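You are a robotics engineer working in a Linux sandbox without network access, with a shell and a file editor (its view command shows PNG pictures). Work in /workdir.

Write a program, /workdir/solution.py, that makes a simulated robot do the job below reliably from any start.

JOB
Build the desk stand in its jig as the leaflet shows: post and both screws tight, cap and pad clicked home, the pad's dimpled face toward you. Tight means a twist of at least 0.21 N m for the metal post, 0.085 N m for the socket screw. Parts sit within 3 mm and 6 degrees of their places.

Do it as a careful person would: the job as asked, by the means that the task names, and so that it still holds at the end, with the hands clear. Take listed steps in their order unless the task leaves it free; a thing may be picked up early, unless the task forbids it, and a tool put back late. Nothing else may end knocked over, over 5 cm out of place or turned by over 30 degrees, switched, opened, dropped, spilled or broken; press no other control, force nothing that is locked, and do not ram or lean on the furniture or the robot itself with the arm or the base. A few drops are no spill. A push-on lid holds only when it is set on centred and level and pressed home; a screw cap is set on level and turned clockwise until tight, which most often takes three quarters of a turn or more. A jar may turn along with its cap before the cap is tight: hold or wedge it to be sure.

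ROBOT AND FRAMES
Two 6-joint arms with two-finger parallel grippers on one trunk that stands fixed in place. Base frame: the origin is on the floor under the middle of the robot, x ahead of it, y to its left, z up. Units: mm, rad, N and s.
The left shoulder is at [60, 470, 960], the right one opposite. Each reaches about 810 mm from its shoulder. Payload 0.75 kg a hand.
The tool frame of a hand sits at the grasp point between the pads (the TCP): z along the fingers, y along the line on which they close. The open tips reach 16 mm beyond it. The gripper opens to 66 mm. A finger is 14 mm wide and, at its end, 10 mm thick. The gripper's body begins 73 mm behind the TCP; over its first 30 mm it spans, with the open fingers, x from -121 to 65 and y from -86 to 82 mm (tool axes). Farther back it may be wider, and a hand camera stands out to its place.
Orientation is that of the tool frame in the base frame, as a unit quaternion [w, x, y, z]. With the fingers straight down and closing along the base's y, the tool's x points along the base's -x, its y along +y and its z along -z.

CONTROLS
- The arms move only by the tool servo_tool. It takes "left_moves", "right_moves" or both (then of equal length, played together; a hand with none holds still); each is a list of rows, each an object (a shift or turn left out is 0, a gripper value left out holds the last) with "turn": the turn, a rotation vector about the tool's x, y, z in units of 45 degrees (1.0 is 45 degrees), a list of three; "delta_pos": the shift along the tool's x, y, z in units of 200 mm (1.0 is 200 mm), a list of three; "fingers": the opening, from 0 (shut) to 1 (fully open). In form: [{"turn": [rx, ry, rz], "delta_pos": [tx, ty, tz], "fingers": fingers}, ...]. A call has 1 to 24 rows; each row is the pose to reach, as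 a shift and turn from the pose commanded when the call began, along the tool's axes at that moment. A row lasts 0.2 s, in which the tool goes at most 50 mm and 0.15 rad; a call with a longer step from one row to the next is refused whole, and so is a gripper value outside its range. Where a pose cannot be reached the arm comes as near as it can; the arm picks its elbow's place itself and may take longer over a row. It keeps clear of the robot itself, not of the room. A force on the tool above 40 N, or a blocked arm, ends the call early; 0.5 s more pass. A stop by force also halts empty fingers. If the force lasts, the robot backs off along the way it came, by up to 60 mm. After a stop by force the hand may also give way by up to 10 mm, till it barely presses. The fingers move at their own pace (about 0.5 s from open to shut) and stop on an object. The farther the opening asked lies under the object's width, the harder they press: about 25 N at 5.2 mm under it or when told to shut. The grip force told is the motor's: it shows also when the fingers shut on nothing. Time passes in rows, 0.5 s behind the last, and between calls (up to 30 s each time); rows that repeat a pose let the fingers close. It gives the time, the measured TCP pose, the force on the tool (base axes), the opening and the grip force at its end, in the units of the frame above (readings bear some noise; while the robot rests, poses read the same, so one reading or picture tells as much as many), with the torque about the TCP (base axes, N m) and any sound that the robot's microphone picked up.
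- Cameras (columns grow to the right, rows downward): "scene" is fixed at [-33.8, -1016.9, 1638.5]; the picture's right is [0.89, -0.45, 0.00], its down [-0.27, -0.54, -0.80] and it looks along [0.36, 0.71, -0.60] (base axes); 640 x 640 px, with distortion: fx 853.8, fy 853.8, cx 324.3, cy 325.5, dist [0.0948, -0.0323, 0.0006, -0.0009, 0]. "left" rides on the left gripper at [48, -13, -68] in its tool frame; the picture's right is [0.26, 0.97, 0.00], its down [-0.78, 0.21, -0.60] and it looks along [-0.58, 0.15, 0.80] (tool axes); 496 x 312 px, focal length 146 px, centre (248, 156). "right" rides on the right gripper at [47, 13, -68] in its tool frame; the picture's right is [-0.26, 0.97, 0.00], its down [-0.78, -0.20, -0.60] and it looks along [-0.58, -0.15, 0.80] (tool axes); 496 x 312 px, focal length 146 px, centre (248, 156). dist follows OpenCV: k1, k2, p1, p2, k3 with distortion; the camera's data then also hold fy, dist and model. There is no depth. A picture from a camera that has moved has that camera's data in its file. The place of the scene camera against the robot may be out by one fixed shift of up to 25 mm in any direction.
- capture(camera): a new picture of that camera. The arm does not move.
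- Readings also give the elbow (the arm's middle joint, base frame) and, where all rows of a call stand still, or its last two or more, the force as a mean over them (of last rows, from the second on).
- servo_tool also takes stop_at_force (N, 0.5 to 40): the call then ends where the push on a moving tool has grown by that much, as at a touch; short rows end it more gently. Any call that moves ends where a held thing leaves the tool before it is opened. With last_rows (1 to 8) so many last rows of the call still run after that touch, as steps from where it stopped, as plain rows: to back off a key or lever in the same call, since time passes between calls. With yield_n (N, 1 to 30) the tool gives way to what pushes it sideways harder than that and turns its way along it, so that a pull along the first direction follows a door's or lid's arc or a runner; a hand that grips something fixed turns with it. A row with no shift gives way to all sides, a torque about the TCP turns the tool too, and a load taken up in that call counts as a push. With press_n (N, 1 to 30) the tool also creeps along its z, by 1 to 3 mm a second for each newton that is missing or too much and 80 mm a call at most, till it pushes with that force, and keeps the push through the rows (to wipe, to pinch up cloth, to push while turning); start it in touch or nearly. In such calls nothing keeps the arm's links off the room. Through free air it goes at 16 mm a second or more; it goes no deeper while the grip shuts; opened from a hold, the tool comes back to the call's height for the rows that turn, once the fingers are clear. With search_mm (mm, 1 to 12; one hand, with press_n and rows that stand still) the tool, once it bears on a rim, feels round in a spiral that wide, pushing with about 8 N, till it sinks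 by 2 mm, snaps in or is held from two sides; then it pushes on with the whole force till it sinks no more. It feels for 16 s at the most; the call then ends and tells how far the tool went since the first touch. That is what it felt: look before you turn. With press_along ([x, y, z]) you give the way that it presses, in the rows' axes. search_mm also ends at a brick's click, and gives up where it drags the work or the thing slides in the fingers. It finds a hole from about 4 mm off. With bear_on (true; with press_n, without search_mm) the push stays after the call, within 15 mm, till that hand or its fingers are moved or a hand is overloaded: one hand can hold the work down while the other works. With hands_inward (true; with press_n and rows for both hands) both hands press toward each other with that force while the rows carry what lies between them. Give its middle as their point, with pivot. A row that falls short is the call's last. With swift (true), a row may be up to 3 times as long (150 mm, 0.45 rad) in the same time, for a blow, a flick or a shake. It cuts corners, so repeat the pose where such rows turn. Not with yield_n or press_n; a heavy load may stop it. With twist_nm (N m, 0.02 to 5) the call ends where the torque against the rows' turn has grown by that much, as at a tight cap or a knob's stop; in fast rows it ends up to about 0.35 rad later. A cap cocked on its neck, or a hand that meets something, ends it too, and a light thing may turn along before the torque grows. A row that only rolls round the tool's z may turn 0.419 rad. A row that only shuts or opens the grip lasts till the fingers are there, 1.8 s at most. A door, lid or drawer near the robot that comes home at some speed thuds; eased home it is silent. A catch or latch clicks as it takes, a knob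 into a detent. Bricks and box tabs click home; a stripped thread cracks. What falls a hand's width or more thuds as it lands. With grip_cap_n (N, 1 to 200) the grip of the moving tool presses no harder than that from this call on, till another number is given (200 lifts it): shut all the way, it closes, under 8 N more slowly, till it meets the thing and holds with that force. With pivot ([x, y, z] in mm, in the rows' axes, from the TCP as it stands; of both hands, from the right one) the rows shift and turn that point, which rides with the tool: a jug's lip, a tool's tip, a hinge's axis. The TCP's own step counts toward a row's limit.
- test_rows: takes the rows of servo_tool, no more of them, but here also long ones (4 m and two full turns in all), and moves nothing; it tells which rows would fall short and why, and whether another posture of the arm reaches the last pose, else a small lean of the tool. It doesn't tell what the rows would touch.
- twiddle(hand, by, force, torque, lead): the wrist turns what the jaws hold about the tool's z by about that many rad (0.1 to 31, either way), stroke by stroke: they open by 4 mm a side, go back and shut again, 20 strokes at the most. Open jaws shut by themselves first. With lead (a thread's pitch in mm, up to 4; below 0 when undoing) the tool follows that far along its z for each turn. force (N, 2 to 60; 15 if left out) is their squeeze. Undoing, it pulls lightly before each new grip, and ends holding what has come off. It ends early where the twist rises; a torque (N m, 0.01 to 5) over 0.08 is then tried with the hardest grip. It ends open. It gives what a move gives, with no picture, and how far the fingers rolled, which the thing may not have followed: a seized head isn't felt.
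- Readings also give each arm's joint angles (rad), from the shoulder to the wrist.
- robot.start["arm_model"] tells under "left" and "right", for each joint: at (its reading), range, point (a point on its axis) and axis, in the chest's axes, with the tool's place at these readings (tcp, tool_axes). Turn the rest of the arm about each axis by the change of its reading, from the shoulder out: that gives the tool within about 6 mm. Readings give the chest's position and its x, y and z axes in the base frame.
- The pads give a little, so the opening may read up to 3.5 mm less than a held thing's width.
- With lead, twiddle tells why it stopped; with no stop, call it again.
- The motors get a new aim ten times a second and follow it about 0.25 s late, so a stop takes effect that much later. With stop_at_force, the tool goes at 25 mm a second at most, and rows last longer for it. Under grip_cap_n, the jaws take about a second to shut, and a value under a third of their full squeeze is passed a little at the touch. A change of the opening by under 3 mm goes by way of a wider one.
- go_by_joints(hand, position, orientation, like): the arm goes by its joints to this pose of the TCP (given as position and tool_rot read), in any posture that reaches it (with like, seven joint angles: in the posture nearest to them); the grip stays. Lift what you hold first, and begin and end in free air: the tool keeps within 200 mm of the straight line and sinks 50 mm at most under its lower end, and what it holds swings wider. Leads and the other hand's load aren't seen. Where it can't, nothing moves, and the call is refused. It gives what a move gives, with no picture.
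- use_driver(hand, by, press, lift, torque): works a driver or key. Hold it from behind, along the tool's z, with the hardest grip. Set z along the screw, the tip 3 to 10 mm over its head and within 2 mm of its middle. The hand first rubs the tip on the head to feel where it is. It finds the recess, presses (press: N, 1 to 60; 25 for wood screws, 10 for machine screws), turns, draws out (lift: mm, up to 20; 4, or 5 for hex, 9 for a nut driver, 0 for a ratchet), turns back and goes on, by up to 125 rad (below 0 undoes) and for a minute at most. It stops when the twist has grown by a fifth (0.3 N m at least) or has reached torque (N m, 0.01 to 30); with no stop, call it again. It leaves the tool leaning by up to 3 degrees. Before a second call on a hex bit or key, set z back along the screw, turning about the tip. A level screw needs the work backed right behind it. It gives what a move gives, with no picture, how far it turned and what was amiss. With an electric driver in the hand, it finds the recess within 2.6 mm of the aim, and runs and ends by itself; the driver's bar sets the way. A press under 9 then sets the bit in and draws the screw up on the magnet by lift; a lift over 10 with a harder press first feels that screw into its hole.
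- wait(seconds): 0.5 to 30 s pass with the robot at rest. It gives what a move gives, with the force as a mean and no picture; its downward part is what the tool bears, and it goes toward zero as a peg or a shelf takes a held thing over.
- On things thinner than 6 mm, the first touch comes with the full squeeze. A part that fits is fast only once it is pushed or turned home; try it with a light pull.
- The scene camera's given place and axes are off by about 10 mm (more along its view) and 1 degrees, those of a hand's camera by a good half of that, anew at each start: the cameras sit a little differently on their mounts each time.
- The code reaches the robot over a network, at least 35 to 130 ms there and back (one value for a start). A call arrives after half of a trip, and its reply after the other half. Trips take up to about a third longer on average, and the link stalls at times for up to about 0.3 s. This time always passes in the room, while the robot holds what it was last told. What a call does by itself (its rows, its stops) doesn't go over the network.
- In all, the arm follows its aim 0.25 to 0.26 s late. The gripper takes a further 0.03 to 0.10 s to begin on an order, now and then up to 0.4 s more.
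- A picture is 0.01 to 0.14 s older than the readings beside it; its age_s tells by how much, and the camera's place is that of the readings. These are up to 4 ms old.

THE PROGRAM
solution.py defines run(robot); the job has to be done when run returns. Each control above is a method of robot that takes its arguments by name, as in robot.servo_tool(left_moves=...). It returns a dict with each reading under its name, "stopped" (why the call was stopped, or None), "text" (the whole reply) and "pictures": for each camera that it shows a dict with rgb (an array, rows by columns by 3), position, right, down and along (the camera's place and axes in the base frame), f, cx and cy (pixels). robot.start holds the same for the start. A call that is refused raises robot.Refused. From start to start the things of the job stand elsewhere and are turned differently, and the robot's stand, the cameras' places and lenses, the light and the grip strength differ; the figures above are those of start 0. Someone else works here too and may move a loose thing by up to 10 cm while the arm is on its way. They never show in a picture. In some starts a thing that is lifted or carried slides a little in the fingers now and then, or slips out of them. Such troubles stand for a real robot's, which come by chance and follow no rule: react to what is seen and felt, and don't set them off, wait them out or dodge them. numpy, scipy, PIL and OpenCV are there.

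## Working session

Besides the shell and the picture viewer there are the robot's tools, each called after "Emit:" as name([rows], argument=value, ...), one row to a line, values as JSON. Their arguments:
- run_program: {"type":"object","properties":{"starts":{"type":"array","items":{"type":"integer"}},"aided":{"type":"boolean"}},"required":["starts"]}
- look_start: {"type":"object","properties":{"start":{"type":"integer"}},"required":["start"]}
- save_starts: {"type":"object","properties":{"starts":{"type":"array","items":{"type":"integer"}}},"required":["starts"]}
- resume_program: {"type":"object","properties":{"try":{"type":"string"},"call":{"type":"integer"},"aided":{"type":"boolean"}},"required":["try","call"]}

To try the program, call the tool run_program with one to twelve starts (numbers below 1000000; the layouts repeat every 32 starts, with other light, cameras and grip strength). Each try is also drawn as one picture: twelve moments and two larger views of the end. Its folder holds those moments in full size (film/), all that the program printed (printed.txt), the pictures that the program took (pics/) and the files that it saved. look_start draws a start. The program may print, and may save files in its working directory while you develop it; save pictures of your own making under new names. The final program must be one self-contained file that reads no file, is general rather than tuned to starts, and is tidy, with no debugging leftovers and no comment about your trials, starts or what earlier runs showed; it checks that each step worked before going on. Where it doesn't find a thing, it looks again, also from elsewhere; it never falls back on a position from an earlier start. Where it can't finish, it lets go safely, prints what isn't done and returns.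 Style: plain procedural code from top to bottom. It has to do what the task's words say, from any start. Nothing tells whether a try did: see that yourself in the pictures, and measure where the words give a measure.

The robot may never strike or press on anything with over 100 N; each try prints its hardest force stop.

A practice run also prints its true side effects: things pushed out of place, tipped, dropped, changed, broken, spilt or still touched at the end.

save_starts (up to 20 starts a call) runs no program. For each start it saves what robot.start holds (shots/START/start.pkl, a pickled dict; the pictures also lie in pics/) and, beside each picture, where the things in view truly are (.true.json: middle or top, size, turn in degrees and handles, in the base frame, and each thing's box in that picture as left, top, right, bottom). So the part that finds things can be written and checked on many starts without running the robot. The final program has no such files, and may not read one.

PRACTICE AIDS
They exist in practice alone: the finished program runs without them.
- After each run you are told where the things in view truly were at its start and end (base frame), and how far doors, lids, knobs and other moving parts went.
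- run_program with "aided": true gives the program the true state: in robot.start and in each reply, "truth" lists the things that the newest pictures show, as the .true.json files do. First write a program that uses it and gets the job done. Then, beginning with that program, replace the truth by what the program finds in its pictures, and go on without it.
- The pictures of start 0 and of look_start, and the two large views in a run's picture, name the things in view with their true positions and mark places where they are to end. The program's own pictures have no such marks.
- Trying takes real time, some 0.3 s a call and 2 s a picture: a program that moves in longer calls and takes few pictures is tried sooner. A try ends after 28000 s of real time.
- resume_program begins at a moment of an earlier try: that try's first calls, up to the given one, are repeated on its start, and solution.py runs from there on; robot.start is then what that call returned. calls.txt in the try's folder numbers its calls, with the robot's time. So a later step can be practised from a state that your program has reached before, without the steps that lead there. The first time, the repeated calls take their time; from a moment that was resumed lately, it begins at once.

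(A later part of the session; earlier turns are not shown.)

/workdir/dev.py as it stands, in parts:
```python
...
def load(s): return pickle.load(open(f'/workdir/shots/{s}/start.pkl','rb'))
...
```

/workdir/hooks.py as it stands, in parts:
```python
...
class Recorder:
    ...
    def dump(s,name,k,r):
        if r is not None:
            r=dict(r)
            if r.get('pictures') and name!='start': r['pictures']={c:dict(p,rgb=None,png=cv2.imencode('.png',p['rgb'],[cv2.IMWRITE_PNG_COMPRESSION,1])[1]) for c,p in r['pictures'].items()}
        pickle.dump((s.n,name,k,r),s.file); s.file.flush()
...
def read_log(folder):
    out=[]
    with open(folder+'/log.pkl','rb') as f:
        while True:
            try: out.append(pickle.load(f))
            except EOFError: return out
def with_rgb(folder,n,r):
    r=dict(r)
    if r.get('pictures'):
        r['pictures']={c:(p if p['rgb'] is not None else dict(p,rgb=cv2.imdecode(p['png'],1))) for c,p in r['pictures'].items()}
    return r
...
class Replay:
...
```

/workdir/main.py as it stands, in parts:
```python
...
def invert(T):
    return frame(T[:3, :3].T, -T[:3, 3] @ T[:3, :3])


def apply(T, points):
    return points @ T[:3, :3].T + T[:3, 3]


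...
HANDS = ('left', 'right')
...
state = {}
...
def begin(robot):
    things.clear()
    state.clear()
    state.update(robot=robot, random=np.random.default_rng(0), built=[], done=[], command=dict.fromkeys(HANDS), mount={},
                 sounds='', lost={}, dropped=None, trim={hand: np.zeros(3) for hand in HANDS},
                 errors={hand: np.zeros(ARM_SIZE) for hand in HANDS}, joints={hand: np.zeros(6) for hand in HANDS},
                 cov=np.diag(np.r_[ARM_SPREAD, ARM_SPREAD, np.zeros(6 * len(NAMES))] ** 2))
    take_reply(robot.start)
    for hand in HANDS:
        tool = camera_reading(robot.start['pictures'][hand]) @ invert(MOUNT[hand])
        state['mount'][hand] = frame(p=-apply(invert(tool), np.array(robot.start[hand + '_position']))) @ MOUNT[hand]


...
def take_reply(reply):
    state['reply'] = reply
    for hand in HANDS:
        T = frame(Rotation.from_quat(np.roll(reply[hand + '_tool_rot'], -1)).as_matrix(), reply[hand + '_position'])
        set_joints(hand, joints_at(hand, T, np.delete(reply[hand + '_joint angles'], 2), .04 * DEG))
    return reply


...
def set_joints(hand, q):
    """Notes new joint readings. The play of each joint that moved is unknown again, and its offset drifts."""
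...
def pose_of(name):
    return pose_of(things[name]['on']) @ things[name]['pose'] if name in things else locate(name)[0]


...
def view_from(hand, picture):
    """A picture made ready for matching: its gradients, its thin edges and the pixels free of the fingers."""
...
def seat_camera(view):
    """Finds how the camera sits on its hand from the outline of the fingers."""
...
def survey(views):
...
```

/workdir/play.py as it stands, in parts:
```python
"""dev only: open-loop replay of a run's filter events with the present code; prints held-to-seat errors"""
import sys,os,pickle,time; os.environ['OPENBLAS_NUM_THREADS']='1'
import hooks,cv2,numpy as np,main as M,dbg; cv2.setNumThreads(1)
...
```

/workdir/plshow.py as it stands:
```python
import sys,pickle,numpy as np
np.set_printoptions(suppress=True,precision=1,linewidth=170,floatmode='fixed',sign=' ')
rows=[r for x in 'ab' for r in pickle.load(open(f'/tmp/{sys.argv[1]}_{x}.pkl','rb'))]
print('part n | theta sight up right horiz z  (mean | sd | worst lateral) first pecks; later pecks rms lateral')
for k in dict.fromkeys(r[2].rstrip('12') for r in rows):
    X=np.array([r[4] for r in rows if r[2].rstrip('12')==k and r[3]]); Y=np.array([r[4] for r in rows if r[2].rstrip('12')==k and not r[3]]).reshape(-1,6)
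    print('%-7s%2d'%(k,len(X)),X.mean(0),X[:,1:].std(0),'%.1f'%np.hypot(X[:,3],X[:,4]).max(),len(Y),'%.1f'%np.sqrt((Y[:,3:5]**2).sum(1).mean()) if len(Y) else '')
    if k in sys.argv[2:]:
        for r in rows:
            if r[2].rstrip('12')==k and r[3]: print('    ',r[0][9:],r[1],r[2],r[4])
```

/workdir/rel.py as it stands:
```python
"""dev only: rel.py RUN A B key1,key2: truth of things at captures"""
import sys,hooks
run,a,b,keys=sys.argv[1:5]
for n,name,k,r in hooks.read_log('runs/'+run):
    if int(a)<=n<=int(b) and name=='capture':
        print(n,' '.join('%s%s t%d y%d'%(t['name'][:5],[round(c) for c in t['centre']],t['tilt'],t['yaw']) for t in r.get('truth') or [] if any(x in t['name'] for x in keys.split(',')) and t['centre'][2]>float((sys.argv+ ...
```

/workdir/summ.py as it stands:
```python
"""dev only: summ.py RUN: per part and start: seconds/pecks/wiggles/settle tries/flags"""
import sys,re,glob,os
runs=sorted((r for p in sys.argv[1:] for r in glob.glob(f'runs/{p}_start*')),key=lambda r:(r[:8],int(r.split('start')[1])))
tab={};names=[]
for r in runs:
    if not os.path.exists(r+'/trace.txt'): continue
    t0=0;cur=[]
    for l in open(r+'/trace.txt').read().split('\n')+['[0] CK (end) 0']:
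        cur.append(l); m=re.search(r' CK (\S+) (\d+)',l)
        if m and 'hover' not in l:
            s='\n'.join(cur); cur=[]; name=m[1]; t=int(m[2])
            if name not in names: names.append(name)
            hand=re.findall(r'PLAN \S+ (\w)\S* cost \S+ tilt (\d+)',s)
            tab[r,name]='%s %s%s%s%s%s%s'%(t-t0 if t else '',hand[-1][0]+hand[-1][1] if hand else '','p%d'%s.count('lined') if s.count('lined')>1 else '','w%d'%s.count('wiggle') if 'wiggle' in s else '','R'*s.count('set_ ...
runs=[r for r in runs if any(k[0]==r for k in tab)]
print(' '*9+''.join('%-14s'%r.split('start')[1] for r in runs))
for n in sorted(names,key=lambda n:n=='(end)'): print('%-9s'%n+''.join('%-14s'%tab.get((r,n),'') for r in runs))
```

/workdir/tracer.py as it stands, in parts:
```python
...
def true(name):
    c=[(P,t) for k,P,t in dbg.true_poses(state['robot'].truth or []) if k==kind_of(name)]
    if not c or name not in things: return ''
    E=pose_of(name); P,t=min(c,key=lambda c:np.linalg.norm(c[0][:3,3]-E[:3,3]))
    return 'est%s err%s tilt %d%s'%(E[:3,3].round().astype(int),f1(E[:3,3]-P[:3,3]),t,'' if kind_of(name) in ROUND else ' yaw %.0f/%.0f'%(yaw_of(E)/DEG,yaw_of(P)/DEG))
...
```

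```bash
cd /workdir; python - <<'P'
import json,glob
for s in range(32):
    d={}
    for c in ('scene','left','right'):
        T=json.load(open(f'shots/{s}/pics/000_{c}.true.json'))
        T=T if isinstance(T,list) else T.get('things') or list(T.values())[0]
        for t in T:
            if 'socket' in t['name'] or 'jig' in t['name']: d[(t['name'][:4],tuple(round(x) for x in t['centre']))]=t['tilt']
    print(s,d)
P
```

```text
0 {('sock', (596, 127, 759)): 0}
1 {('sock', (524, -226, 759)): 0, ('sock', (266, 40, 759)): 0}
2 {('sock', (345, 21, 767)): 0}
3 {('sock', (566, 106, 759)): 0}
4 {('sock', (350, -9, 767)): 0}
5 {('sock', (607, 134, 759)): 0}
6 {('sock', (533, -233, 759)): 0}
7 {('sock', (472, -4, 767)): 0}
8 {('sock', (327, -5, 767)): 0}
9 {}
10 {}
11 {('sock', (619, -153, 759)): 0}
12 {('sock', (405, -109, 767)): 0}
13 {('sock', (354, -427, 759)): 0}
14 {('sock', (618, 27, 759)): 0}
15 {('sock', (363, -234, 759)): 0}
16 {('sock', (583, 225, 759)): 0}
17 {('sock', (299, 59, 759)): 0}
18 {('sock', (398, -116, 767)): 0}
19 {('sock', (332, -90, 767)): 0}
20 {('sock', (567, -227, 759)): 0}
21 {('sock', (361, 62, 767)): 0}
22 {('sock', (498, -110, 759)): 0}
23 {('sock', (307, -178, 759)): 0}
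24 {('sock', (319, -162, 759)): 0}
25 {('sock', (390, -203, 767)): 0}
26 {('sock', (526, -249, 759)): 0}
27 {('sock', (411, -331, 759)): 0}
28 {('sock', (560, -245, 759)): 0, ('sock', (340, -60, 767)): 0}
29 {('sock', (514, 121, 759)): 0}
30 {('sock', (481, 23, 759)): 0}
31 {('sock', (382, -60, 767)): 0}
```

```bash
cd /workdir; cat > mv.py <<'P'
"""dev only: things whose true place changed while they lay low on the bench"""
import sys,glob,hooks,numpy as np
for run in sorted(r for p in sys.argv[1:] for r in glob.glob(f'runs/{p}_start*')):
    seen={}; out=[]
    for n,name,k,r in hooks.read_log(run):
        if name not in('capture','start'): continue
        for t in r.get('truth') or []:
            c=np.array(t['centre'])
            if t['foot_top_z'][0]>760: continue
            L=seen.setdefault(t['name'],[])
            if all(np.linalg.norm(c-x)>4 for x in L):
                if len(L)>=(2 if t['name'] in('socket screw',) else 1): out.append((n,t['name'][:10],c.round().astype(int).tolist(),t['tilt'],[x.round().astype(int).tolist() for x in L][:2]))
                L.append(c)
    print(run); [print('   ',o) for o in out[:7]]
P
python mv.py 039 038; cat runs/039_start1/calls.txt | sed -n 50,58p; ls runs/039_start1/film
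```

```text
runs/038_start0
    (171, 'foot plate', [409, -45, 784], 0, [[363, 71, 776]])
    (879, 'foot plate', [401, -56, 799], 24, [[363, 71, 776], [409, -45, 784]])
    (879, 'base dome', [408, -55, 795], 24, [[404, 213, 766]])
runs/038_start1
    (661, 'foot plate', [359, 3, 789], 3, [[339, 169, 776]])
    (1215, 'foot plate', [360, 3, 785], 2, [[339, 169, 776], [359, 3, 789]])
    (1852, 'metal post', [465, 108, 807], 10, [[456, 114, 805]])
runs/038_start2
    (204, 'foot plate', [359, 55, 784], 0, [[341, 238, 776]])
    (432, 'base dome', [365, 56, 790], 13, [[326, 367, 766]])
    (548, 'foot plate', [359, 50, 789], 6, [[341, 238, 776], [359, 55, 784]])
    (548, 'base dome', [366, 51, 790], 14, [[326, 367, 766], [365, 56, 790]])
    (615, 'foot plate', [363, 51, 791], 10, [[341, 238, 776], [359, 55, 784]])
    (634, 'base dome', [369, 52, 786], 10, [[326, 367, 766], [365, 56, 790]])
    (698, 'foot plate', [365, 48, 796], 16, [[341, 238, 776], [359, 55, 784]])
runs/038_start3
    (101, 'foot plate', [357, -95, 787], 1, [[317, 69, 776]])
    (344, 'base dome', [333, 154, 766], 0, [[362, 226, 766]])
    (1069, 'foot plate', [359, -107, 796], 17, [[317, 69, 776], [357, -95, 787]])
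    (1069, 'base dome', [365, -105, 790], 17, [[362, 226, 766], [333, 154, 766]])
    (1154, 'foot plate', [360, -91, 786], 2, [[317, 69, 776], [357, -95, 787]])
    (1175, 'foot plate', [368, -90, 785], 2, [[317, 69, 776], [357, -95, 787]])
    (1196, 'foot plate', [357, -98, 801], 22, [[317, 69, 776], [357, -95, 787]])
runs/039_start0
    (156, 'foot plate', [409, -45, 784], 0, [[363, 71, 776]])
runs/039_start1
    (55, 'socket scr', [276, 89, 754], 78, [[524, -226, 759], [266, 40, 759]])
    (110, 'metal post', [460, 114, 806], 4, [[456, 114, 805]])
    (222, 'foot plate', [359, 5, 784], 0, [[339, 169, 776]])
    (599, 'arm collar', [399, -310, 765], 0, [[641, -362, 765]])
    (1089, 'socket scr', [440, -2, 754], 78, [[524, -226, 759], [266, 40, 759]])
50 81.6 s capture
51 85.0 s servo_tool
52 85.4 s capture
53 118.2 s servo_tool
54 123.4 s servo_tool
55 123.7 s capture
56 124.3 s capture
57 129.7 s servo_tool
58 134.4 s servo_tool
00_0s.png
01_47s.png
02_137s.png
03_203s.png
04_326s.png
05_512s.png
06_782s.png
07_1021s.png
08_1261s.png
09_1473s.png
10_1813s.png
11_2220s.pngTraceback (most recent call last):
  File "/workdir/mv.py", line 9, in <module>
    if t['foot_top_z'][0]>760: continue
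       ~^^^^^^^^^^^^^^
KeyError: 'foot_top_z'
```

```bash
cd /workdir; sed -i "s/if t\['foot_top_z'\]\[0\]>760/if t.get('foot_top_z',[0])[0]>757/" mv.py; python mv.py 039; python - <<'P'
import hooks
L=hooks.read_log('runs/039_start1')
for t in L[0][3]['truth'][:20]: print(t)
P
```

```text
runs/039_start0
runs/039_start1
    (55, 'socket scr', [276, 89, 754], 78, [[524, -226, 759], [266, 40, 759]])
    (110, 'metal post', [460, 114, 806], 4, [[456, 114, 805]])
    (599, 'arm collar', [399, -310, 765], 0, [[641, -362, 765]])
    (1089, 'socket scr', [440, -2, 754], 78, [[524, -226, 759], [266, 40, 759]])
runs/039_start10
runs/039_start11
    (238, 'base dome', [421, 173, 766], 0, [[384, 263, 766]])
    (1775, 'arm collar', [502, 4, 776], 88, [[359, -339, 765]])
    (1775, 'nylon wash', [458, -106, 770], 88, [[487, -20, 773]])
    (1775, 'post cap', [607, -116, 758], 180, [[452, -471, 757]])
runs/039_start2
runs/039_start3
runs/039_start4
runs/039_start5
runs/039_start6
    (697, 'brass cup ', [500, -255, 753], 180, [[522, -96, 765]])
    (855, 'pad holder', [534, -294, 766], 0, [[535, -287, 766]])
    (855, 'brass cup ', [527, -110, 765], 45, [[522, -96, 765], [500, -255, 753]])
    (855, 'socket scr', [540, -255, 754], 78, [[533, -233, 759], [538, -247, 754]])
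    (881, 'pad holder', [533, -298, 766], 0, [[535, -287, 766], [534, -294, 766]])
    (881, 'brass cup ', [527, -114, 766], 45, [[522, -96, 765], [500, -255, 753]])
    (881, 'brass cup ', [501, -259, 753], 180, [[522, -96, 765], [500, -255, 753]])
runs/039_start7
    (80, 'foot plate', [396, 152, 776], 0, [[389, 122, 776]])
runs/039_start8
runs/039_start9
    (117, 'foot plate', [358, -44, 786], 3, [[364, 118, 776]])
    (695, 'swivel arm', [316, -342, 766], 0, [[701, -393, 766]])
{'name': 'foot plate', 'centre': [339.0, 169.0, 776.0], 'size': [90.0, 102.0, 52.0], 'yaw': -68.0, 'tilt': 0, 'foot_top_z': [750.0, 802.0]}
{'name': 'steel weight', 'centre': [465.0, 275.0, 769.0], 'size': [56.0, 56.0, 6.0], 'yaw': -90.0, 'tilt': 0, 'foot_top_z': [766.0, 772.0]}
{'name': 'steel weight', 'centre': [465.0, 180.0, 769.0], 'size': [56.0, 56.0, 6.0], 'yaw': -90.0, 'tilt': 0, 'foot_top_z': [766.0, 772.0]}
{'name': 'base dome', 'centre': [330.0, 329.0, 766.0], 'size': [90.0, 90.0, 33.0], 'yaw': -5.0, 'tilt': 0, 'foot_top_z': [750.0, 783.0]}
{'name': 'grip sleeve', 'centre': [551.0, 328.0, 790.0], 'size': [40.0, 40.0, 80.0], 'yaw': -49.0, 'tilt': 0, 'foot_top_z': [750.0, 830.0]}
{'name': 'arm collar', 'centre': [641.0, -362.0, 765.0], 'size': [83.0, 42.0, 30.0], 'yaw': 5.0, 'tilt': 0, 'foot_top_z': [750.0, 781.0]}
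{'name': 'swivel arm', 'centre': [343.0, -348.0, 766.0], 'size': [113.0, 24.0, 32.0], 'yaw': -75.0, 'tilt': 0, 'foot_top_z': [750.0, 783.0]}
{'name': 'pad holder', 'centre': [349.0, -254.0, 766.0], 'size': [58.0, 24.0, 32.0], 'yaw': 178.0, 'tilt': 0, 'foot_top_z': [750.0, 782.0]}
{'name': 'brass cup washer', 'centre': [516.0, -31.0, 769.0], 'size': [22.0, 22.0, 6.0], 'yaw': -98.0, 'tilt': 0, 'foot_top_z': [766.0, 771.0]}
{'name': 'nylon washer', 'centre': [522.0, 11.0, 767.0], 'size': [24.0, 24.0, 2.0], 'yaw': -98.0, 'tilt': 0, 'foot_top_z': [766.0, 768.0]}
{'name': 'brass cup washer', 'centre': [510.0, -74.0, 769.0], 'size': [22.0, 22.0, 6.0], 'yaw': -98.0, 'tilt': 0, 'foot_top_z': [766.0, 771.0]}
{'name': 'metal post', 'centre': [456.0, 114.0, 805.0], 'size': [32.0, 32.0, 111.0], 'yaw': -79.0, 'tilt': 0, 'foot_top_z': [750.0, 861.0]}
{'name': 'post cap', 'centre': [309.0, -455.0, 757.0], 'size': [39.0, 39.0, 15.0], 'yaw': -96.0, 'tilt': 0, 'foot_top_z': [750.0, 765.0]}
{'name': 'sample charging pad', 'centre': [550.0, -345.0, 820.0], 'size': [86.0, 8.0, 123.0], 'yaw': -90.0, 'tilt': 0, 'foot_top_z': [759.0, 882.0]}
{'name': 'socket screw', 'centre': [524.0, -226.0, 759.0], 'size': [10.0, 10.0, 18.0], 'yaw': -45.0, 'tilt': 0, 'foot_top_z': [750.0, 768.0]}
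{'name': 'socket screw', 'centre': [266.0, 40.0, 759.0], 'size': [10.0, 10.0, 18.0], 'yaw': 51.0, 'tilt': 0, 'foot_top_z': [750.0, 768.0]}
```

```bash
cd /workdir; for s in 0 1 2 4 6 7 9 10 11; do echo "== $s"; grep -n -B2 "pop\|snap" runs/039_start$s/trace.txt | grep -v "^--" | grep "pop\|snap" | cut -c1-170; done; python plshow.py base; python summ.py 039
```

```text
== 0
238:s4:1.1 s4:0.2 s4:-0.0 s4:0.3 [626] go_by_joints  snap F [-8.6, -9.8, 11.6] gap 37.8 (0.9 0.8 2.3)
282:s6:3.9 s4:3.7 s4:3.4 [725] go_by_joints  pop F [-5.5, -3.7, 4.4] gap 17.0 (-1.5 -0.9 1.4)
551:s4:4.1 s4:2.7 [1459] go_by_joints  snap F [-4.2, -2.1, 4.5] gap 7.3 (0.8 -0.5 -0.6)
== 1
277:s4:1.3 s4:0.2 s4:0.3 s4:-0.0 [692] go_by_joints  snap F [-6.1, -9.6, 8.2] gap 37.9 (0.6 1.8 2.9)
325:s6:5.9 s6:1.8 [801] go_by_joints  pop F [-6.4, -9.6, 5.5] gap 16.6 (0.8 -0.6 2.4)
== 2
252:s4:0.4 s4:0.2 s4:0.0 s4:-0.0 [596] go_by_joints  snap F [-7.2, -11.6, 10.0] gap 37.8 (0.8 2.4 1.7)
273:[640] go_by_joints  pop F [-0.3, -1.2, 7.5] gap 2.2 (0.8 -0.5 22.9)
== 4
348:s4:2.3 s4:1.2 s4:-0.0 s4:0.2 [835] go_by_joints  snap F [-7.0, -8.8, 11.2] gap 37.9 (-0.6 1.4 0.9)
463:[1071] servo_tool  pop F [1.1, 1.0, 4.1] gap 9.0 
== 6
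260:s4:0.7 s4:0.2 s4:0.0 s4:0.5 [671] go_by_joints  snap F [-7.4, -9.1, 10.9] gap 37.8 (1.8 0.9 2.7)
== 7
331:s4:1.3 s4:0.4 s4:0.7 s4:-0.1 [815] wait  snap F [-6.7, -6.8, 7.7] gap 37.7 (2.0 1.1 1.3)
== 9
240:s4:0.4 s4:0.8 s4:-0.0 [611] wait  snap F [-5.7, -7.6, 10.5] gap 37.6 (-0.6 0.8 0.1)
300:s6:6.1 s6:2.7 [744] go_by_joints  pop F [-4.5, -5.1, 3.9] gap 16.8 (-1.1 -0.2 1.0)
== 10
266:s4:0.9 s4:0.4 s4:0.2 [711] go_by_joints  snap F [-8.2, -9.6, 10.7] gap 37.8 (1.5 0.9 2.1)
322:s6:7.1 s6:1.7 [848] wait  pop F [-3.2, -4.1, 4.4] gap 16.9 (0.4 -0.8 1.3)
324:[849] servo_tool  snap F [0.5, -0.3, 2.0] gap 32.1 
395:s4:3.1 [987] go_by_joints  pop F [-2.8, -2.9, 6.1] gap 8.8 (0.6 0.4 5.6)
== 11
244:s4:0.2 s4:1.6 s4:1.0 s4:-0.0 s4:0.3 [588] go_by_joints  snap F [-2.1, -2.6, 11.6] gap 37.8 (0.6 1.6 1.9)
266:s4:3.1 [633] wait  pop F [0.7, -0.2, -0.5] gap 53.1 
631:s4:-0.1 s4:10.5 s4:1.7 s4:4.7 s4:2.3 [1616] go_by_joints  snap F [-6.0, -4.1, 3.9] gap 7.6 (3.0 3.1 -2.0)
part n | theta sight up right horiz z  (mean | sd | worst lateral) first pecks; later pecks rms lateral
weight 18 [ 42.2   0.4   0.6   0.0   0.7   0.1] [ 0.9  0.5  0.7  0.9  0.6] 3.3 3 3.4
dome    9 [34.5 -0.6  0.7 -0.1  0.5  1.0] [ 1.5  0.6  0.9  1.1  1.0] 3.7 4 0.8
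post    9 [43.5  1.5 -0.5 -0.3  0.7 -1.4] [ 0.5  0.7  0.3  0.5  0.5] 1.8 0 
sleeve  9 [41.6  2.7  0.2  0.1  2.0 -1.9] [ 0.4  0.6  0.3  0.4  0.5] 2.4 0 
collar  9 [27.7 -0.9  0.3  0.0 -0.1  1.0] [ 1.2  0.5  0.7  0.5  1.2] 1.5 0 
cap     9 [31.0 -1.0  1.0 -0.3  0.3  1.4] [ 0.8  0.8  0.7  0.4  1.0] 1.6 0 
nylon  12 [62.2 -0.8  0.4  0.2 -0.5  0.7] [ 1.5  0.6  0.7  1.4  0.9] 2.8 6 2.2
arm     8 [35.7 -0.2 -0.4 -0.1 -0.1  0.0] [ 1.2  0.9  0.7  1.0  1.2] 2.1 1 0.5
cup    10 [46.5  0.8  0.6 -0.3  0.8 -0.1] [ 1.0  0.6  0.4  0.5  1.2] 1.6 1 1.8
holder  3 [23.1  0.7 -0.1 -0.1  0.1 -0.7] [ 0.8  0.5  0.6  0.6  0.8] 0.9 0 
screw   5 [20.1 -0.3  0.3 -0.0  0.2  0.3] [ 1.1  0.6  1.0  0.9  0.9] 1.8 21 2.7
pad     2 [31.5  4.5 -0.6  1.3  1.9 -3.9] [ 1.0  0.3  0.8  1.4  0.4] 3.9 1 4.7
         0             1             2             4             6             7             9             10            11            
find_all 140           192           106           195           125           142           134           181           190           
clear_jig0             185           63 l0R        134 l6R       49 r0R        0             0             171           0             
foot     125 l24p2w1   76 l6w1       67 l0         72 l12w1      72 l24w1      129 l18p2w3S  135 l12       58 l18        99 l24w1      
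weight1  77 l18        74 l6         79 l0         70 l12w1      90 l18w1      281 l18p4w6R! 94 l12        62 l18        88 l18w2      
weight2  70 l18        73 l6         56 l0         71 l12        80 l18w1      70 l18        73 l12        60 l18        82 l24w2      
dome     92 l24w1      67 l6w1       94 l0p2w1     272 l12p4w2R! 79 l18w3      79 l18        58 l12        77 l18        100 l24       
post     226 l24       197 l6        186 l6        210 l18       241 l30w1     226 l24w1     228 r12       256 l24       227 l36       
sleeve   103 l24       80 l6S        62 l18        96 l18w1      90 l24        98 l30        98 l30        88 l24w1      81 l24        
collar   62 r6         129 r12R      76 r24S       91 r0         80 r12        75 r12        69 r12        75 r6         74 r6         
cap      62 r6         74 r6         80 r24        61 r0         66 r12        59 r6         78 r6w1       75 r6         62 r6         
nylon1   78 l36        65 l24        66 l6!        64 l30        37 l36!                     67 l30        108 l36p2     134 l36p4     
arm      65 r12        92 r12        76 r6w1       59 r0         81 r0w1                     140 r12R      76 r0         117 r0p2w1    
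cup1     44 r30        61 r24        77 l18        56 r24                                    61 r24        63 r30        82 r24p2      
nylon2   68 r36        73 r30                      47 r36                                    62 r30p2      72 r36S       65 r24p2S     
screw1   395 l36!                                  314 l24                                                               402 r12p4     
holder   87 r24                                    64 r12                                                                75 r6         
cup2     66 r24                                    57 r18                                                                64 r18        
screw2   319 r0R                                                                                                         350 r24       
pad      79 r0                                                                                                                         
withdraw 10                                                                                                                            
(end)                   r12p6SS!!     l24!          r12!!!        r6!!!         l36!          r12p18SS!!!!  r6p18SS!!!!   r0p4R!!      
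```

```bash
cd /workdir; for s in 0 1 2 4 6 7 9 10 11; do echo "== $s"; grep "approach screw" runs/039_start$s/trace.txt | head -8 | cut -c1-110; done
```

```text
== 0
[57] approach screw1 True 0.51 est[498  26 750] err(-98.1 -100.9 -0.0) tilt 0
[62] approach screw2 True 0.62 est[600 127 750] err(4.1 -0.2 -0.0) tilt 0
[813] approach screw1 True 0.47 est[498  25 750] err(-98.0 -102.4 -0.0) tilt 0
[1195] approach screw2 True 0.45 est[600 126 750] err(3.7 -1.2 -0.0) tilt 0
[1224] approach screw2 True 0.52 est[334   0 750] err(2.0 -1.3 -0.0) tilt 0
== 1
[56] approach screw1 False 0.10 est[266  40 750] err(-10.0 -49.0 5.0) tilt 78
[61] approach screw1 True 0.47 est[ 519 -231  750] err(-4.9 -4.6 0.0) tilt 0
[67] approach screw2 False 0.36 est[ 309 -184  750] err(-214.6 42.0 -0.0) tilt 0
[73] approach screw2 False 0.25 est[ 459 -360  753] err(-65.3 -133.7 3.0) tilt 0
[80] approach screw2 False 0.17 est[434 300 750] err(158.0 211.0 5.0) tilt 78
[85] approach screw2 False 0.32 est[414  62 750] err(137.7 -27.4 5.0) tilt 78
[102] approach screw2 False 0.29 est[311  17 758] err(-213.4 243.5 8.0) tilt 0
[105] approach screw2 False 0.14 est[404  56 758] err(-120.0 282.0 8.0) tilt 0
== 2
[56] approach screw1 True 0.45 est[ 446 -105  750] err(101.0 -125.6 -8.0) tilt 0
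[61] approach screw2 True 0.58 est[341  25 758] err(-3.5 4.4 0.0) tilt 0
[65] approach screw2 True 0.50 est[341  26 758] err(-3.6 4.5 0.0) tilt 0
== 4
[56] approach screw1 True 0.44 est[347  -5 758] err(-3.2 3.6 0.0) tilt 0
[61] approach screw2 False 0.02 est[556 142 750] err(206.0 151.0 -8.0) tilt 0
[68] approach screw2 False 0.28 est[307 -33 758] err(-43.5 -24.3 0.0) tilt 0
[73] approach screw2 False 0.16 est[308 -33 750] err(-42.1 -24.4 -8.0) tilt 0
[79] approach screw2 False 0.21 est[303  17 750] err(-46.7 26.5 -8.0) tilt 0
[84] approach screw2 False 0.25 est[301  20 758] err(-48.5 29.0 -0.0) tilt 0
[88] approach screw2 False 0.12 est[ 502 -444  753] err(152.0 -435.0 -5.0) tilt 0
[93] approach screw1 True 0.46 est[346  -5 758] err(-4.0 3.5 -0.0) tilt 0
== 6
[56] approach screw1 True 0.62 est[423 -65 758] err(-109.8 167.7 8.0) tilt 0
[60] approach screw2 True 0.45 est[ 538 -226  750] err(5.5 6.6 -0.0) tilt 0
[64] approach screw1 True 0.54 est[423 -65 758] err(-109.9 167.8 8.0) tilt 0
== 7
[56] approach screw1 True 0.45 est[473   0 750] err(1.3 3.7 -8.0) tilt 0
[61] approach screw2 False 0.35 est[ 575 -147  753] err(-1.8 0.2 -3.0) tilt 0
[66] approach screw2 False 0.26 est[355 -39 758] err(-117.0 -35.1 0.0) tilt 0
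[72] approach screw2 False 0.27 est[459  14 750] err(-12.5 18.3 -8.0) tilt 0
[77] approach screw2 True 0.41 est[468  -4 758] err(-3.5 0.1 -0.0) tilt 0
== 9
[56] approach screw1 True 0.55 est[ 466 -182  750] err(-2.4 47.2 -0.0) tilt 0
[60] approach screw2 True 0.57 est[ 468 -229  750] err(-0.5 0.1 -0.0) tilt 0
[840] approach screw1 True 0.53 est[ 466 -182  750] err(-1.9 47.1 -0.0) tilt 0
== 10
[58] approach screw1 True 0.48 est[321  32 750] err(-0.0 3.9 0.0) tilt 0
[64] approach screw2 False 0.30 est[362 -35 750] err(40.9 -63.3 0.0) tilt 0
[71] approach screw2 False 0.33 est[ 365 -232  750] err(43.6 -259.5 -0.0) tilt 0
[77] approach screw2 False 0.31 est[357 -36 758] err(36.5 -64.1 8.0) tilt 0
[83] approach screw2 False 0.26 est[463  16 750] err(142.0 -11.7 -0.0) tilt 0
[90] approach screw2 False 0.22 est[ 507 -349  753] err(61.3 -158.8 -5.0) tilt 0
[104] approach screw2 False 0.29 est[361 -35 750] err(40.3 -62.5 0.0) tilt 0
[110] approach screw2 False 0.21 est[360  16 750] err(39.5 -11.9 0.0) tilt 0
== 11
[57] approach screw1 True 0.45 est[ 336 -201  750] err(-282.8 -48.0 -0.0) tilt 0
[62] approach screw2 False 0.19 est[362 -39 750] err(-257.5 114.3 0.0) tilt 0
[67] approach screw2 True 0.58 est[ 622 -154  750] err(2.7 -1.5 -0.0) tilt 0
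[893] approach screw1 True 0.37 est[ 336 -201  750] err(-282.7 -47.9 -0.0) tilt 0
[1292] approach screw2 True 0.65 est[ 622 -155  750] err(2.9 -2.0 -0.0) tilt 0
```

```bash
cd /workdir; C="(200,20,320,130)" S=3 N=5 G=.8 python mp.py 0:57 62 1:61 67 73 2:56 61 4:56 68 79 6:56 60 7:56 61 77 10:58 64 71 11:57 1:56
```

```text
(no output)
```

View /workdir/v/a.png

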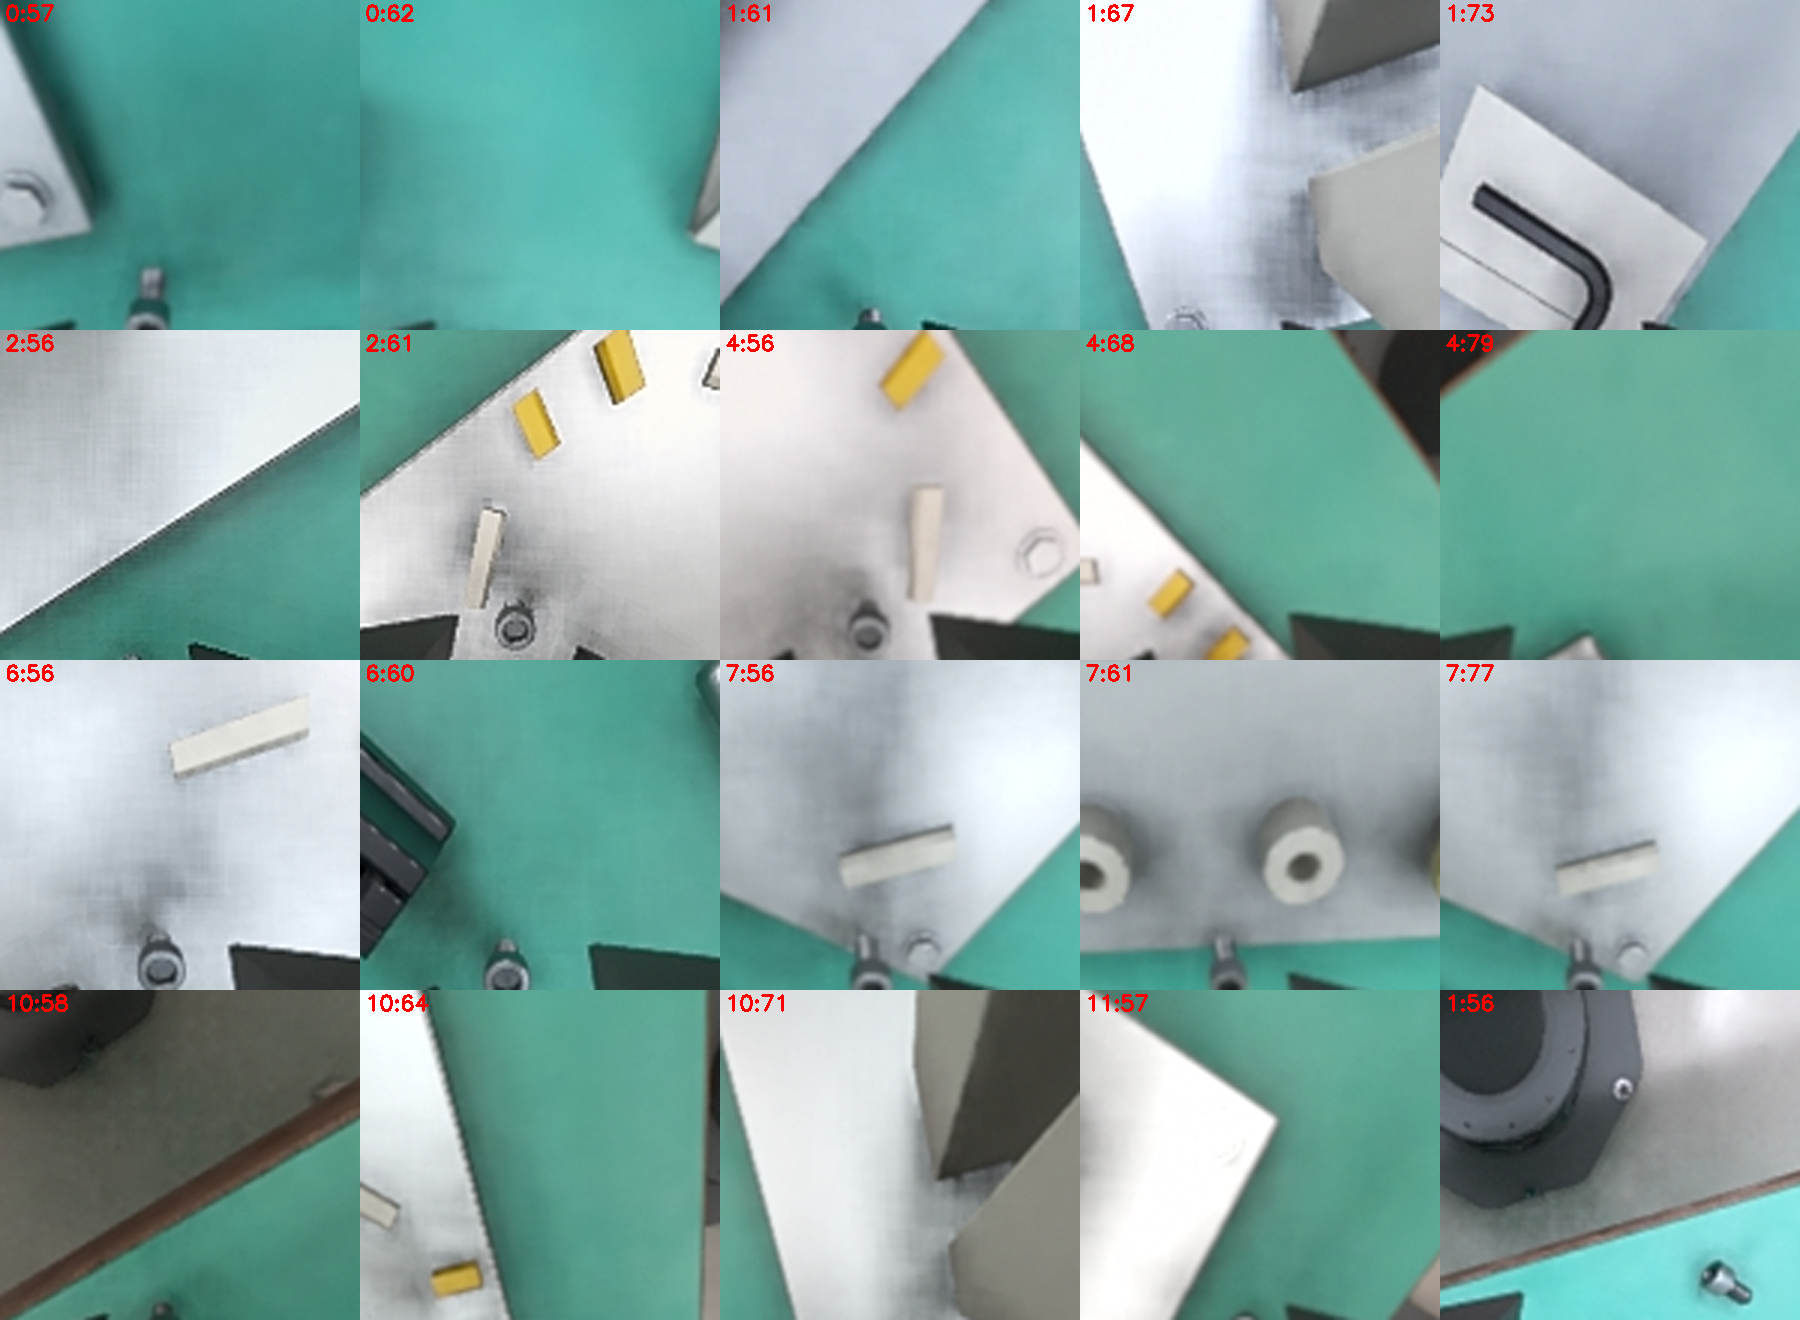

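```bash
cd /workdir; python rel.py 039_start4 0 3000 socke 700 | awk 'NF>1{k=$0; sub(/^[0-9]+ /,"",k); if(k!=p)print; p=k}' | head -20
cat > sv.py <<'P'
"""dev only: loads the survey views of a logged run"""
import os; os.environ['OPENBLAS_NUM_THREADS']='1'
import main as M, hooks, dbg, time, sys, cv2; cv2.setNumThreads(1)
from main import *
def load_views(run,upto=52):
    R=hooks.Replay('runs/'+run); begin(R); screws={}
    for hand in HANDS: seat_camera(view_from(hand,R.start['pictures'][hand]))
    views=[]; T=[]
    for n,name,kw,r in R.log:
        if n>upto: break
        if name in('capture','start'):
            for t in r.get('truth') or []:
                if not any(t['name']==u['name'] and np.linalg.norm(np.subtract(t['centre'],u['centre']))<3 for u in T): T.append(t)
        if name=='capture':
            h=kw['camera']; v=view_from(h,hooks.with_rgb('',n,r)['pictures'][h]); set_joints(h,v['joints']); p=pose_of(h)[:3,3]; views.append(dict(v,middling=p[0]<400 and abs(p[1])<130,n=n))
        elif name!='start' and 'refused' not in r and name!='go_by_joints': take_reply(r)
    return views,T
P
cat > t16.py <<'P'
from sv import *
import pickle,resource
for run in sys.argv[1:]:
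    views,T=load_views(run); t=time.time(); sc=survey(views)
    pickle.dump(({k:v for k,v in state.items() if k!='robot'},dict(things)),open(f'/tmp/sv_{run}.pkl','wb'))
    true=[np.array(x['centre']) for x in T if 'socket' in x['name']]
    J=invert(pose_of('jig'))
    print(run,'%.0fs %dMB'%(time.time()-t,resource.getrusage(0).ru_maxrss/1000),[x.astype(int).tolist() for x in true])
    print('   ',' '.join(('*' if any(np.linalg.norm((p[:3,3]-x)[:2])<10 for x in true) else '')+'%d,%d,%d(j%d,%d)'%(*p[:3,3],*apply(J,p[:3,3])[:2]) for p in sc[:8]),flush=True)
P
(python t16.py 039_start{0,1,2,3,4,5} > /tmp/a.txt 2>&1 & python t16.py 039_start{6,7,8,9,10,11} > /tmp/b.txt 2>&1; wait); cat /tmp/a.txt /tmp/b.txt
```

```text
7 socke[350 -9 767] t0 y-100
107 socke[350 -10 793] t0 y-101
109 socke[295 175 785] t3 y-130
123 socke[293 179 759] t0 y-131
1017 socke[294 177 785] t0 y-130
1020 socke[364 -95 944] t4 y20
1022 socke[366 -94 931] t4 y20
1029 socke[366 -94 927] t4 y19
1033 socke[366 -94 926] t5 y19
1051 socke[365 -94 913] t1 y19
1076 socke[368 -95 910] t3 y20
1088 socke[368 -95 910] t3 y-161
1108 socke[368 -95 909] t3 y-162
1117 socke[367 -96 908] t3 y17
1126 socke[366 -96 908] t3 y-163
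1135 socke[365 -96 907] t3 y17
1147 socke[365 -96 907] t3 y-162
1156 socke[365 -96 907] t1 y21
1165 socke[365 -95 908] t0 y-155
1174 socke[365 -95 908] t0 y31
039_start0 42s 554MB [[596, 127, 759]]
    498,26,750(j-71,81) *598,128,750(j-174,181) 354,-40,758(j-5,-61) 358,-236,750(j190,-57) 474,12,750(j-57,57) 578,-468,753(j421,163) 358,14,750(j-59,-58) 460,-240,758(j194,44)
039_start1 45s 657MB [[524, -226, 759], [266, 40, 759]]
    *266,40,750(j-34,-96) *518,-230,750(j232,158) 304,-192,750(j197,-55) 458,-358,753(j361,99) 434,300,750(j-296,68) 420,64,750(j-60,57) 354,-152,758(j156,-6) 432,154,750(j-150,68)
039_start2 42s 657MB [[345, 21, 767]]
    446,-108,750(j168,83) *344,26,758(j33,-16) 518,-242,753(j303,153) 482,-274,753(j335,116) 480,362,753(j-300,123) 342,-128,758(j187,-21) 412,116,758(j-55,52) 388,-120,758(j180,25)
039_start3 38s 657MB [[566, 106, 759]]
    458,-54,750(j-40,94) *564,108,750(j-201,201) 420,-34,750(j-60,57) 544,-416,753(j322,179) 450,74,750(j-168,87) 418,-32,758(j-62,55) 418,-286,758(j191,54) 448,76,753(j-170,85)
039_start4 44s 657MB [[350, -9, 767]]
    *346,-4,758(j-37,-15) 556,142,750(j-180,196) 302,-40,758(j-1,-59) 302,-40,750(j-1,-59) 302,20,750(j-61,-59) 302,18,758(j-59,-59) 502,-444,753(j404,135) 418,20,750(j-60,56)
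039_start5 47s 657MB [[607, 134, 759], [499, -246, 759]]
    *502,-250,750(j203,135) *612,134,750(j-180,244) 308,-42,758(j-4,-59) 310,14,750(j-60,-57) 508,-412,753(j365,141) 512,-452,753(j405,145) 424,-244,750(j197,57) 442,-528,750(j481,75)
039_start6 42s 533MB [[533, -233, 759]]
    424,-66,758(j28,5) *538,-226,750(j189,118) 358,-36,758(j-2,-59) 360,-36,750(j-2,-57) 362,22,750(j-60,-55) 470,20,758(j-56,52) 474,-234,750(j197,54) 602,-450,753(j414,179)
039_start7 44s 563MB [[472, -4, 767], [577, -147, 765]]
    *470,-2,750(j-41,58) *576,-146,753(j102,165) 352,-44,758(j0,-59) 468,16,750(j-59,56) *468,-2,758(j-41,56) 354,16,750(j-59,-57) *574,-146,750(j102,163) 352,16,758(j-59,-59)
039_start8 42s 563MB [[327, -5, 767]]
    446,-54,750(j63,87) *322,-2,758(j10,-35) 300,8,750(j0,-57) 300,12,758(j-3,-57) 300,68,750(j-59,-57) 448,-372,753(j381,86) 408,66,758(j-56,50) 434,162,753(j-152,77)
039_start9 37s 568MB [[468, -229, 759], [466, -182, 759]]
    *466,-182,750(j138,102) *466,-228,750(j184,101) 304,-42,750(j-2,-59) 304,-42,758(j-2,-59) 440,-408,753(j364,74) 304,14,750(j-58,-59) 518,-424,753(j380,152) 304,16,758(j-60,-59)
039_start10 45s 617MB [[321, 28, 759], [446, -190, 767]]
    *320,32,750(j-73,-94) 356,-42,750(j0,-58) *446,-186,758(j145,30) 358,-236,750(j194,-57) 354,-38,758(j-3,-60) 470,20,750(j-60,55) 506,-344,753(j303,89) 356,16,750(j-57,-58)
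039_start11 48s 629MB [[619, -153, 759]]
    338,-202,750(j157,-77) 356,-46,750(j1,-59) *622,-154,750(j109,206) 354,-44,758(j0,-61) 358,-238,750(j193,-57) 552,-438,753(j393,135) 470,-244,750(j199,54) 600,-440,753(j395,183)
```

```bash
cd /workdir; python - <<'P'
import hooks,glob
seen={}
for run in ['039_start7','039_start4','039_start0']:
  for n,name,k,r in hooks.read_log('runs/'+run):
    for t in (r or {}).get('truth') or []:
        if t['name'] not in seen or ('socket' in t['name'] and run=='039_start7' and n==61): seen[t['name']]=t; print(run,n,t)
P
C="(0,0,496,312)" S=2 N=2 G=.8 python mp.py 4:19 21 61 7:61
```

```text
039_start7 0 {'name': 'foot plate', 'centre': [389.0, 122.0, 776.0], 'size': [90.0, 102.0, 52.0], 'yaw': -66.0, 'tilt': 0, 'foot_top_z': [750.0, 802.0]}
039_start7 0 {'name': 'steel weight', 'centre': [515.0, 225.0, 769.0], 'size': [56.0, 56.0, 6.0], 'yaw': -90.0, 'tilt': 0, 'foot_top_z': [766.0, 772.0]}
039_start7 0 {'name': 'base dome', 'centre': [393.0, 259.0, 766.0], 'size': [90.0, 90.0, 33.0], 'yaw': 74.0, 'tilt': 0, 'foot_top_z': [750.0, 783.0]}
039_start7 0 {'name': 'grip sleeve', 'centre': [678.0, 235.0, 790.0], 'size': [40.0, 40.0, 80.0], 'yaw': 163.0, 'tilt': 0, 'foot_top_z': [750.0, 830.0]}
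039_start7 0 {'name': 'arm collar', 'centre': [365.0, -419.0, 765.0], 'size': [83.0, 42.0, 30.0], 'yaw': 81.0, 'tilt': 0, 'foot_top_z': [750.0, 781.0]}
039_start7 0 {'name': 'swivel arm', 'centre': [432.0, -322.0, 766.0], 'size': [113.0, 24.0, 32.0], 'yaw': -82.0, 'tilt': 0, 'foot_top_z': [750.0, 783.0]}
039_start7 0 {'name': 'pad holder', 'centre': [563.0, -254.0, 766.0], 'size': [58.0, 24.0, 32.0], 'yaw': -105.0, 'tilt': 0, 'foot_top_z': [750.0, 782.0]}
039_start7 0 {'name': 'nylon washer', 'centre': [546.0, 36.0, 767.0], 'size': [24.0, 24.0, 2.0], 'yaw': -89.0, 'tilt': 0, 'foot_top_z': [766.0, 768.0]}
039_start7 0 {'name': 'brass cup washer', 'centre': [547.0, -50.0, 769.0], 'size': [22.0, 22.0, 6.0], 'yaw': -89.0, 'tilt': 0, 'foot_top_z': [766.0, 771.0]}
039_start7 0 {'name': 'metal post', 'centre': [605.0, 235.0, 805.0], 'size': [32.0, 32.0, 111.0], 'yaw': 22.0, 'tilt': 0, 'foot_top_z': [750.0, 861.0]}
039_start7 0 {'name': 'post cap', 'centre': [371.0, -295.0, 757.0], 'size': [39.0, 39.0, 15.0], 'yaw': 18.0, 'tilt': 0, 'foot_top_z': [750.0, 765.0]}
039_start7 0 {'name': 'sample charging pad', 'centre': [579.0, -420.0, 820.0], 'size': [86.0, 8.0, 123.0], 'yaw': -87.0, 'tilt': 0, 'foot_top_z': [759.0, 882.0]}
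039_start7 0 {'name': 'socket screw', 'centre': [472.0, -4.0, 767.0], 'size': [10.0, 10.0, 18.0], 'yaw': 137.0, 'tilt': 0, 'foot_top_z': [758.0, 776.0]}
039_start7 61 {'name': 'socket screw', 'centre': [472.0, -4.0, 767.0], 'size': [10.0, 10.0, 18.0], 'yaw': 137.0, 'tilt': 0, 'foot_top_z': [758.0, 776.0]}
039_start7 61 {'name': 'socket screw', 'centre': [577.0, -147.0, 765.0], 'size': [10.0, 10.0, 18.0], 'yaw': 74.0, 'tilt': 0, 'foot_top_z': [756.0, 774.0]}
```

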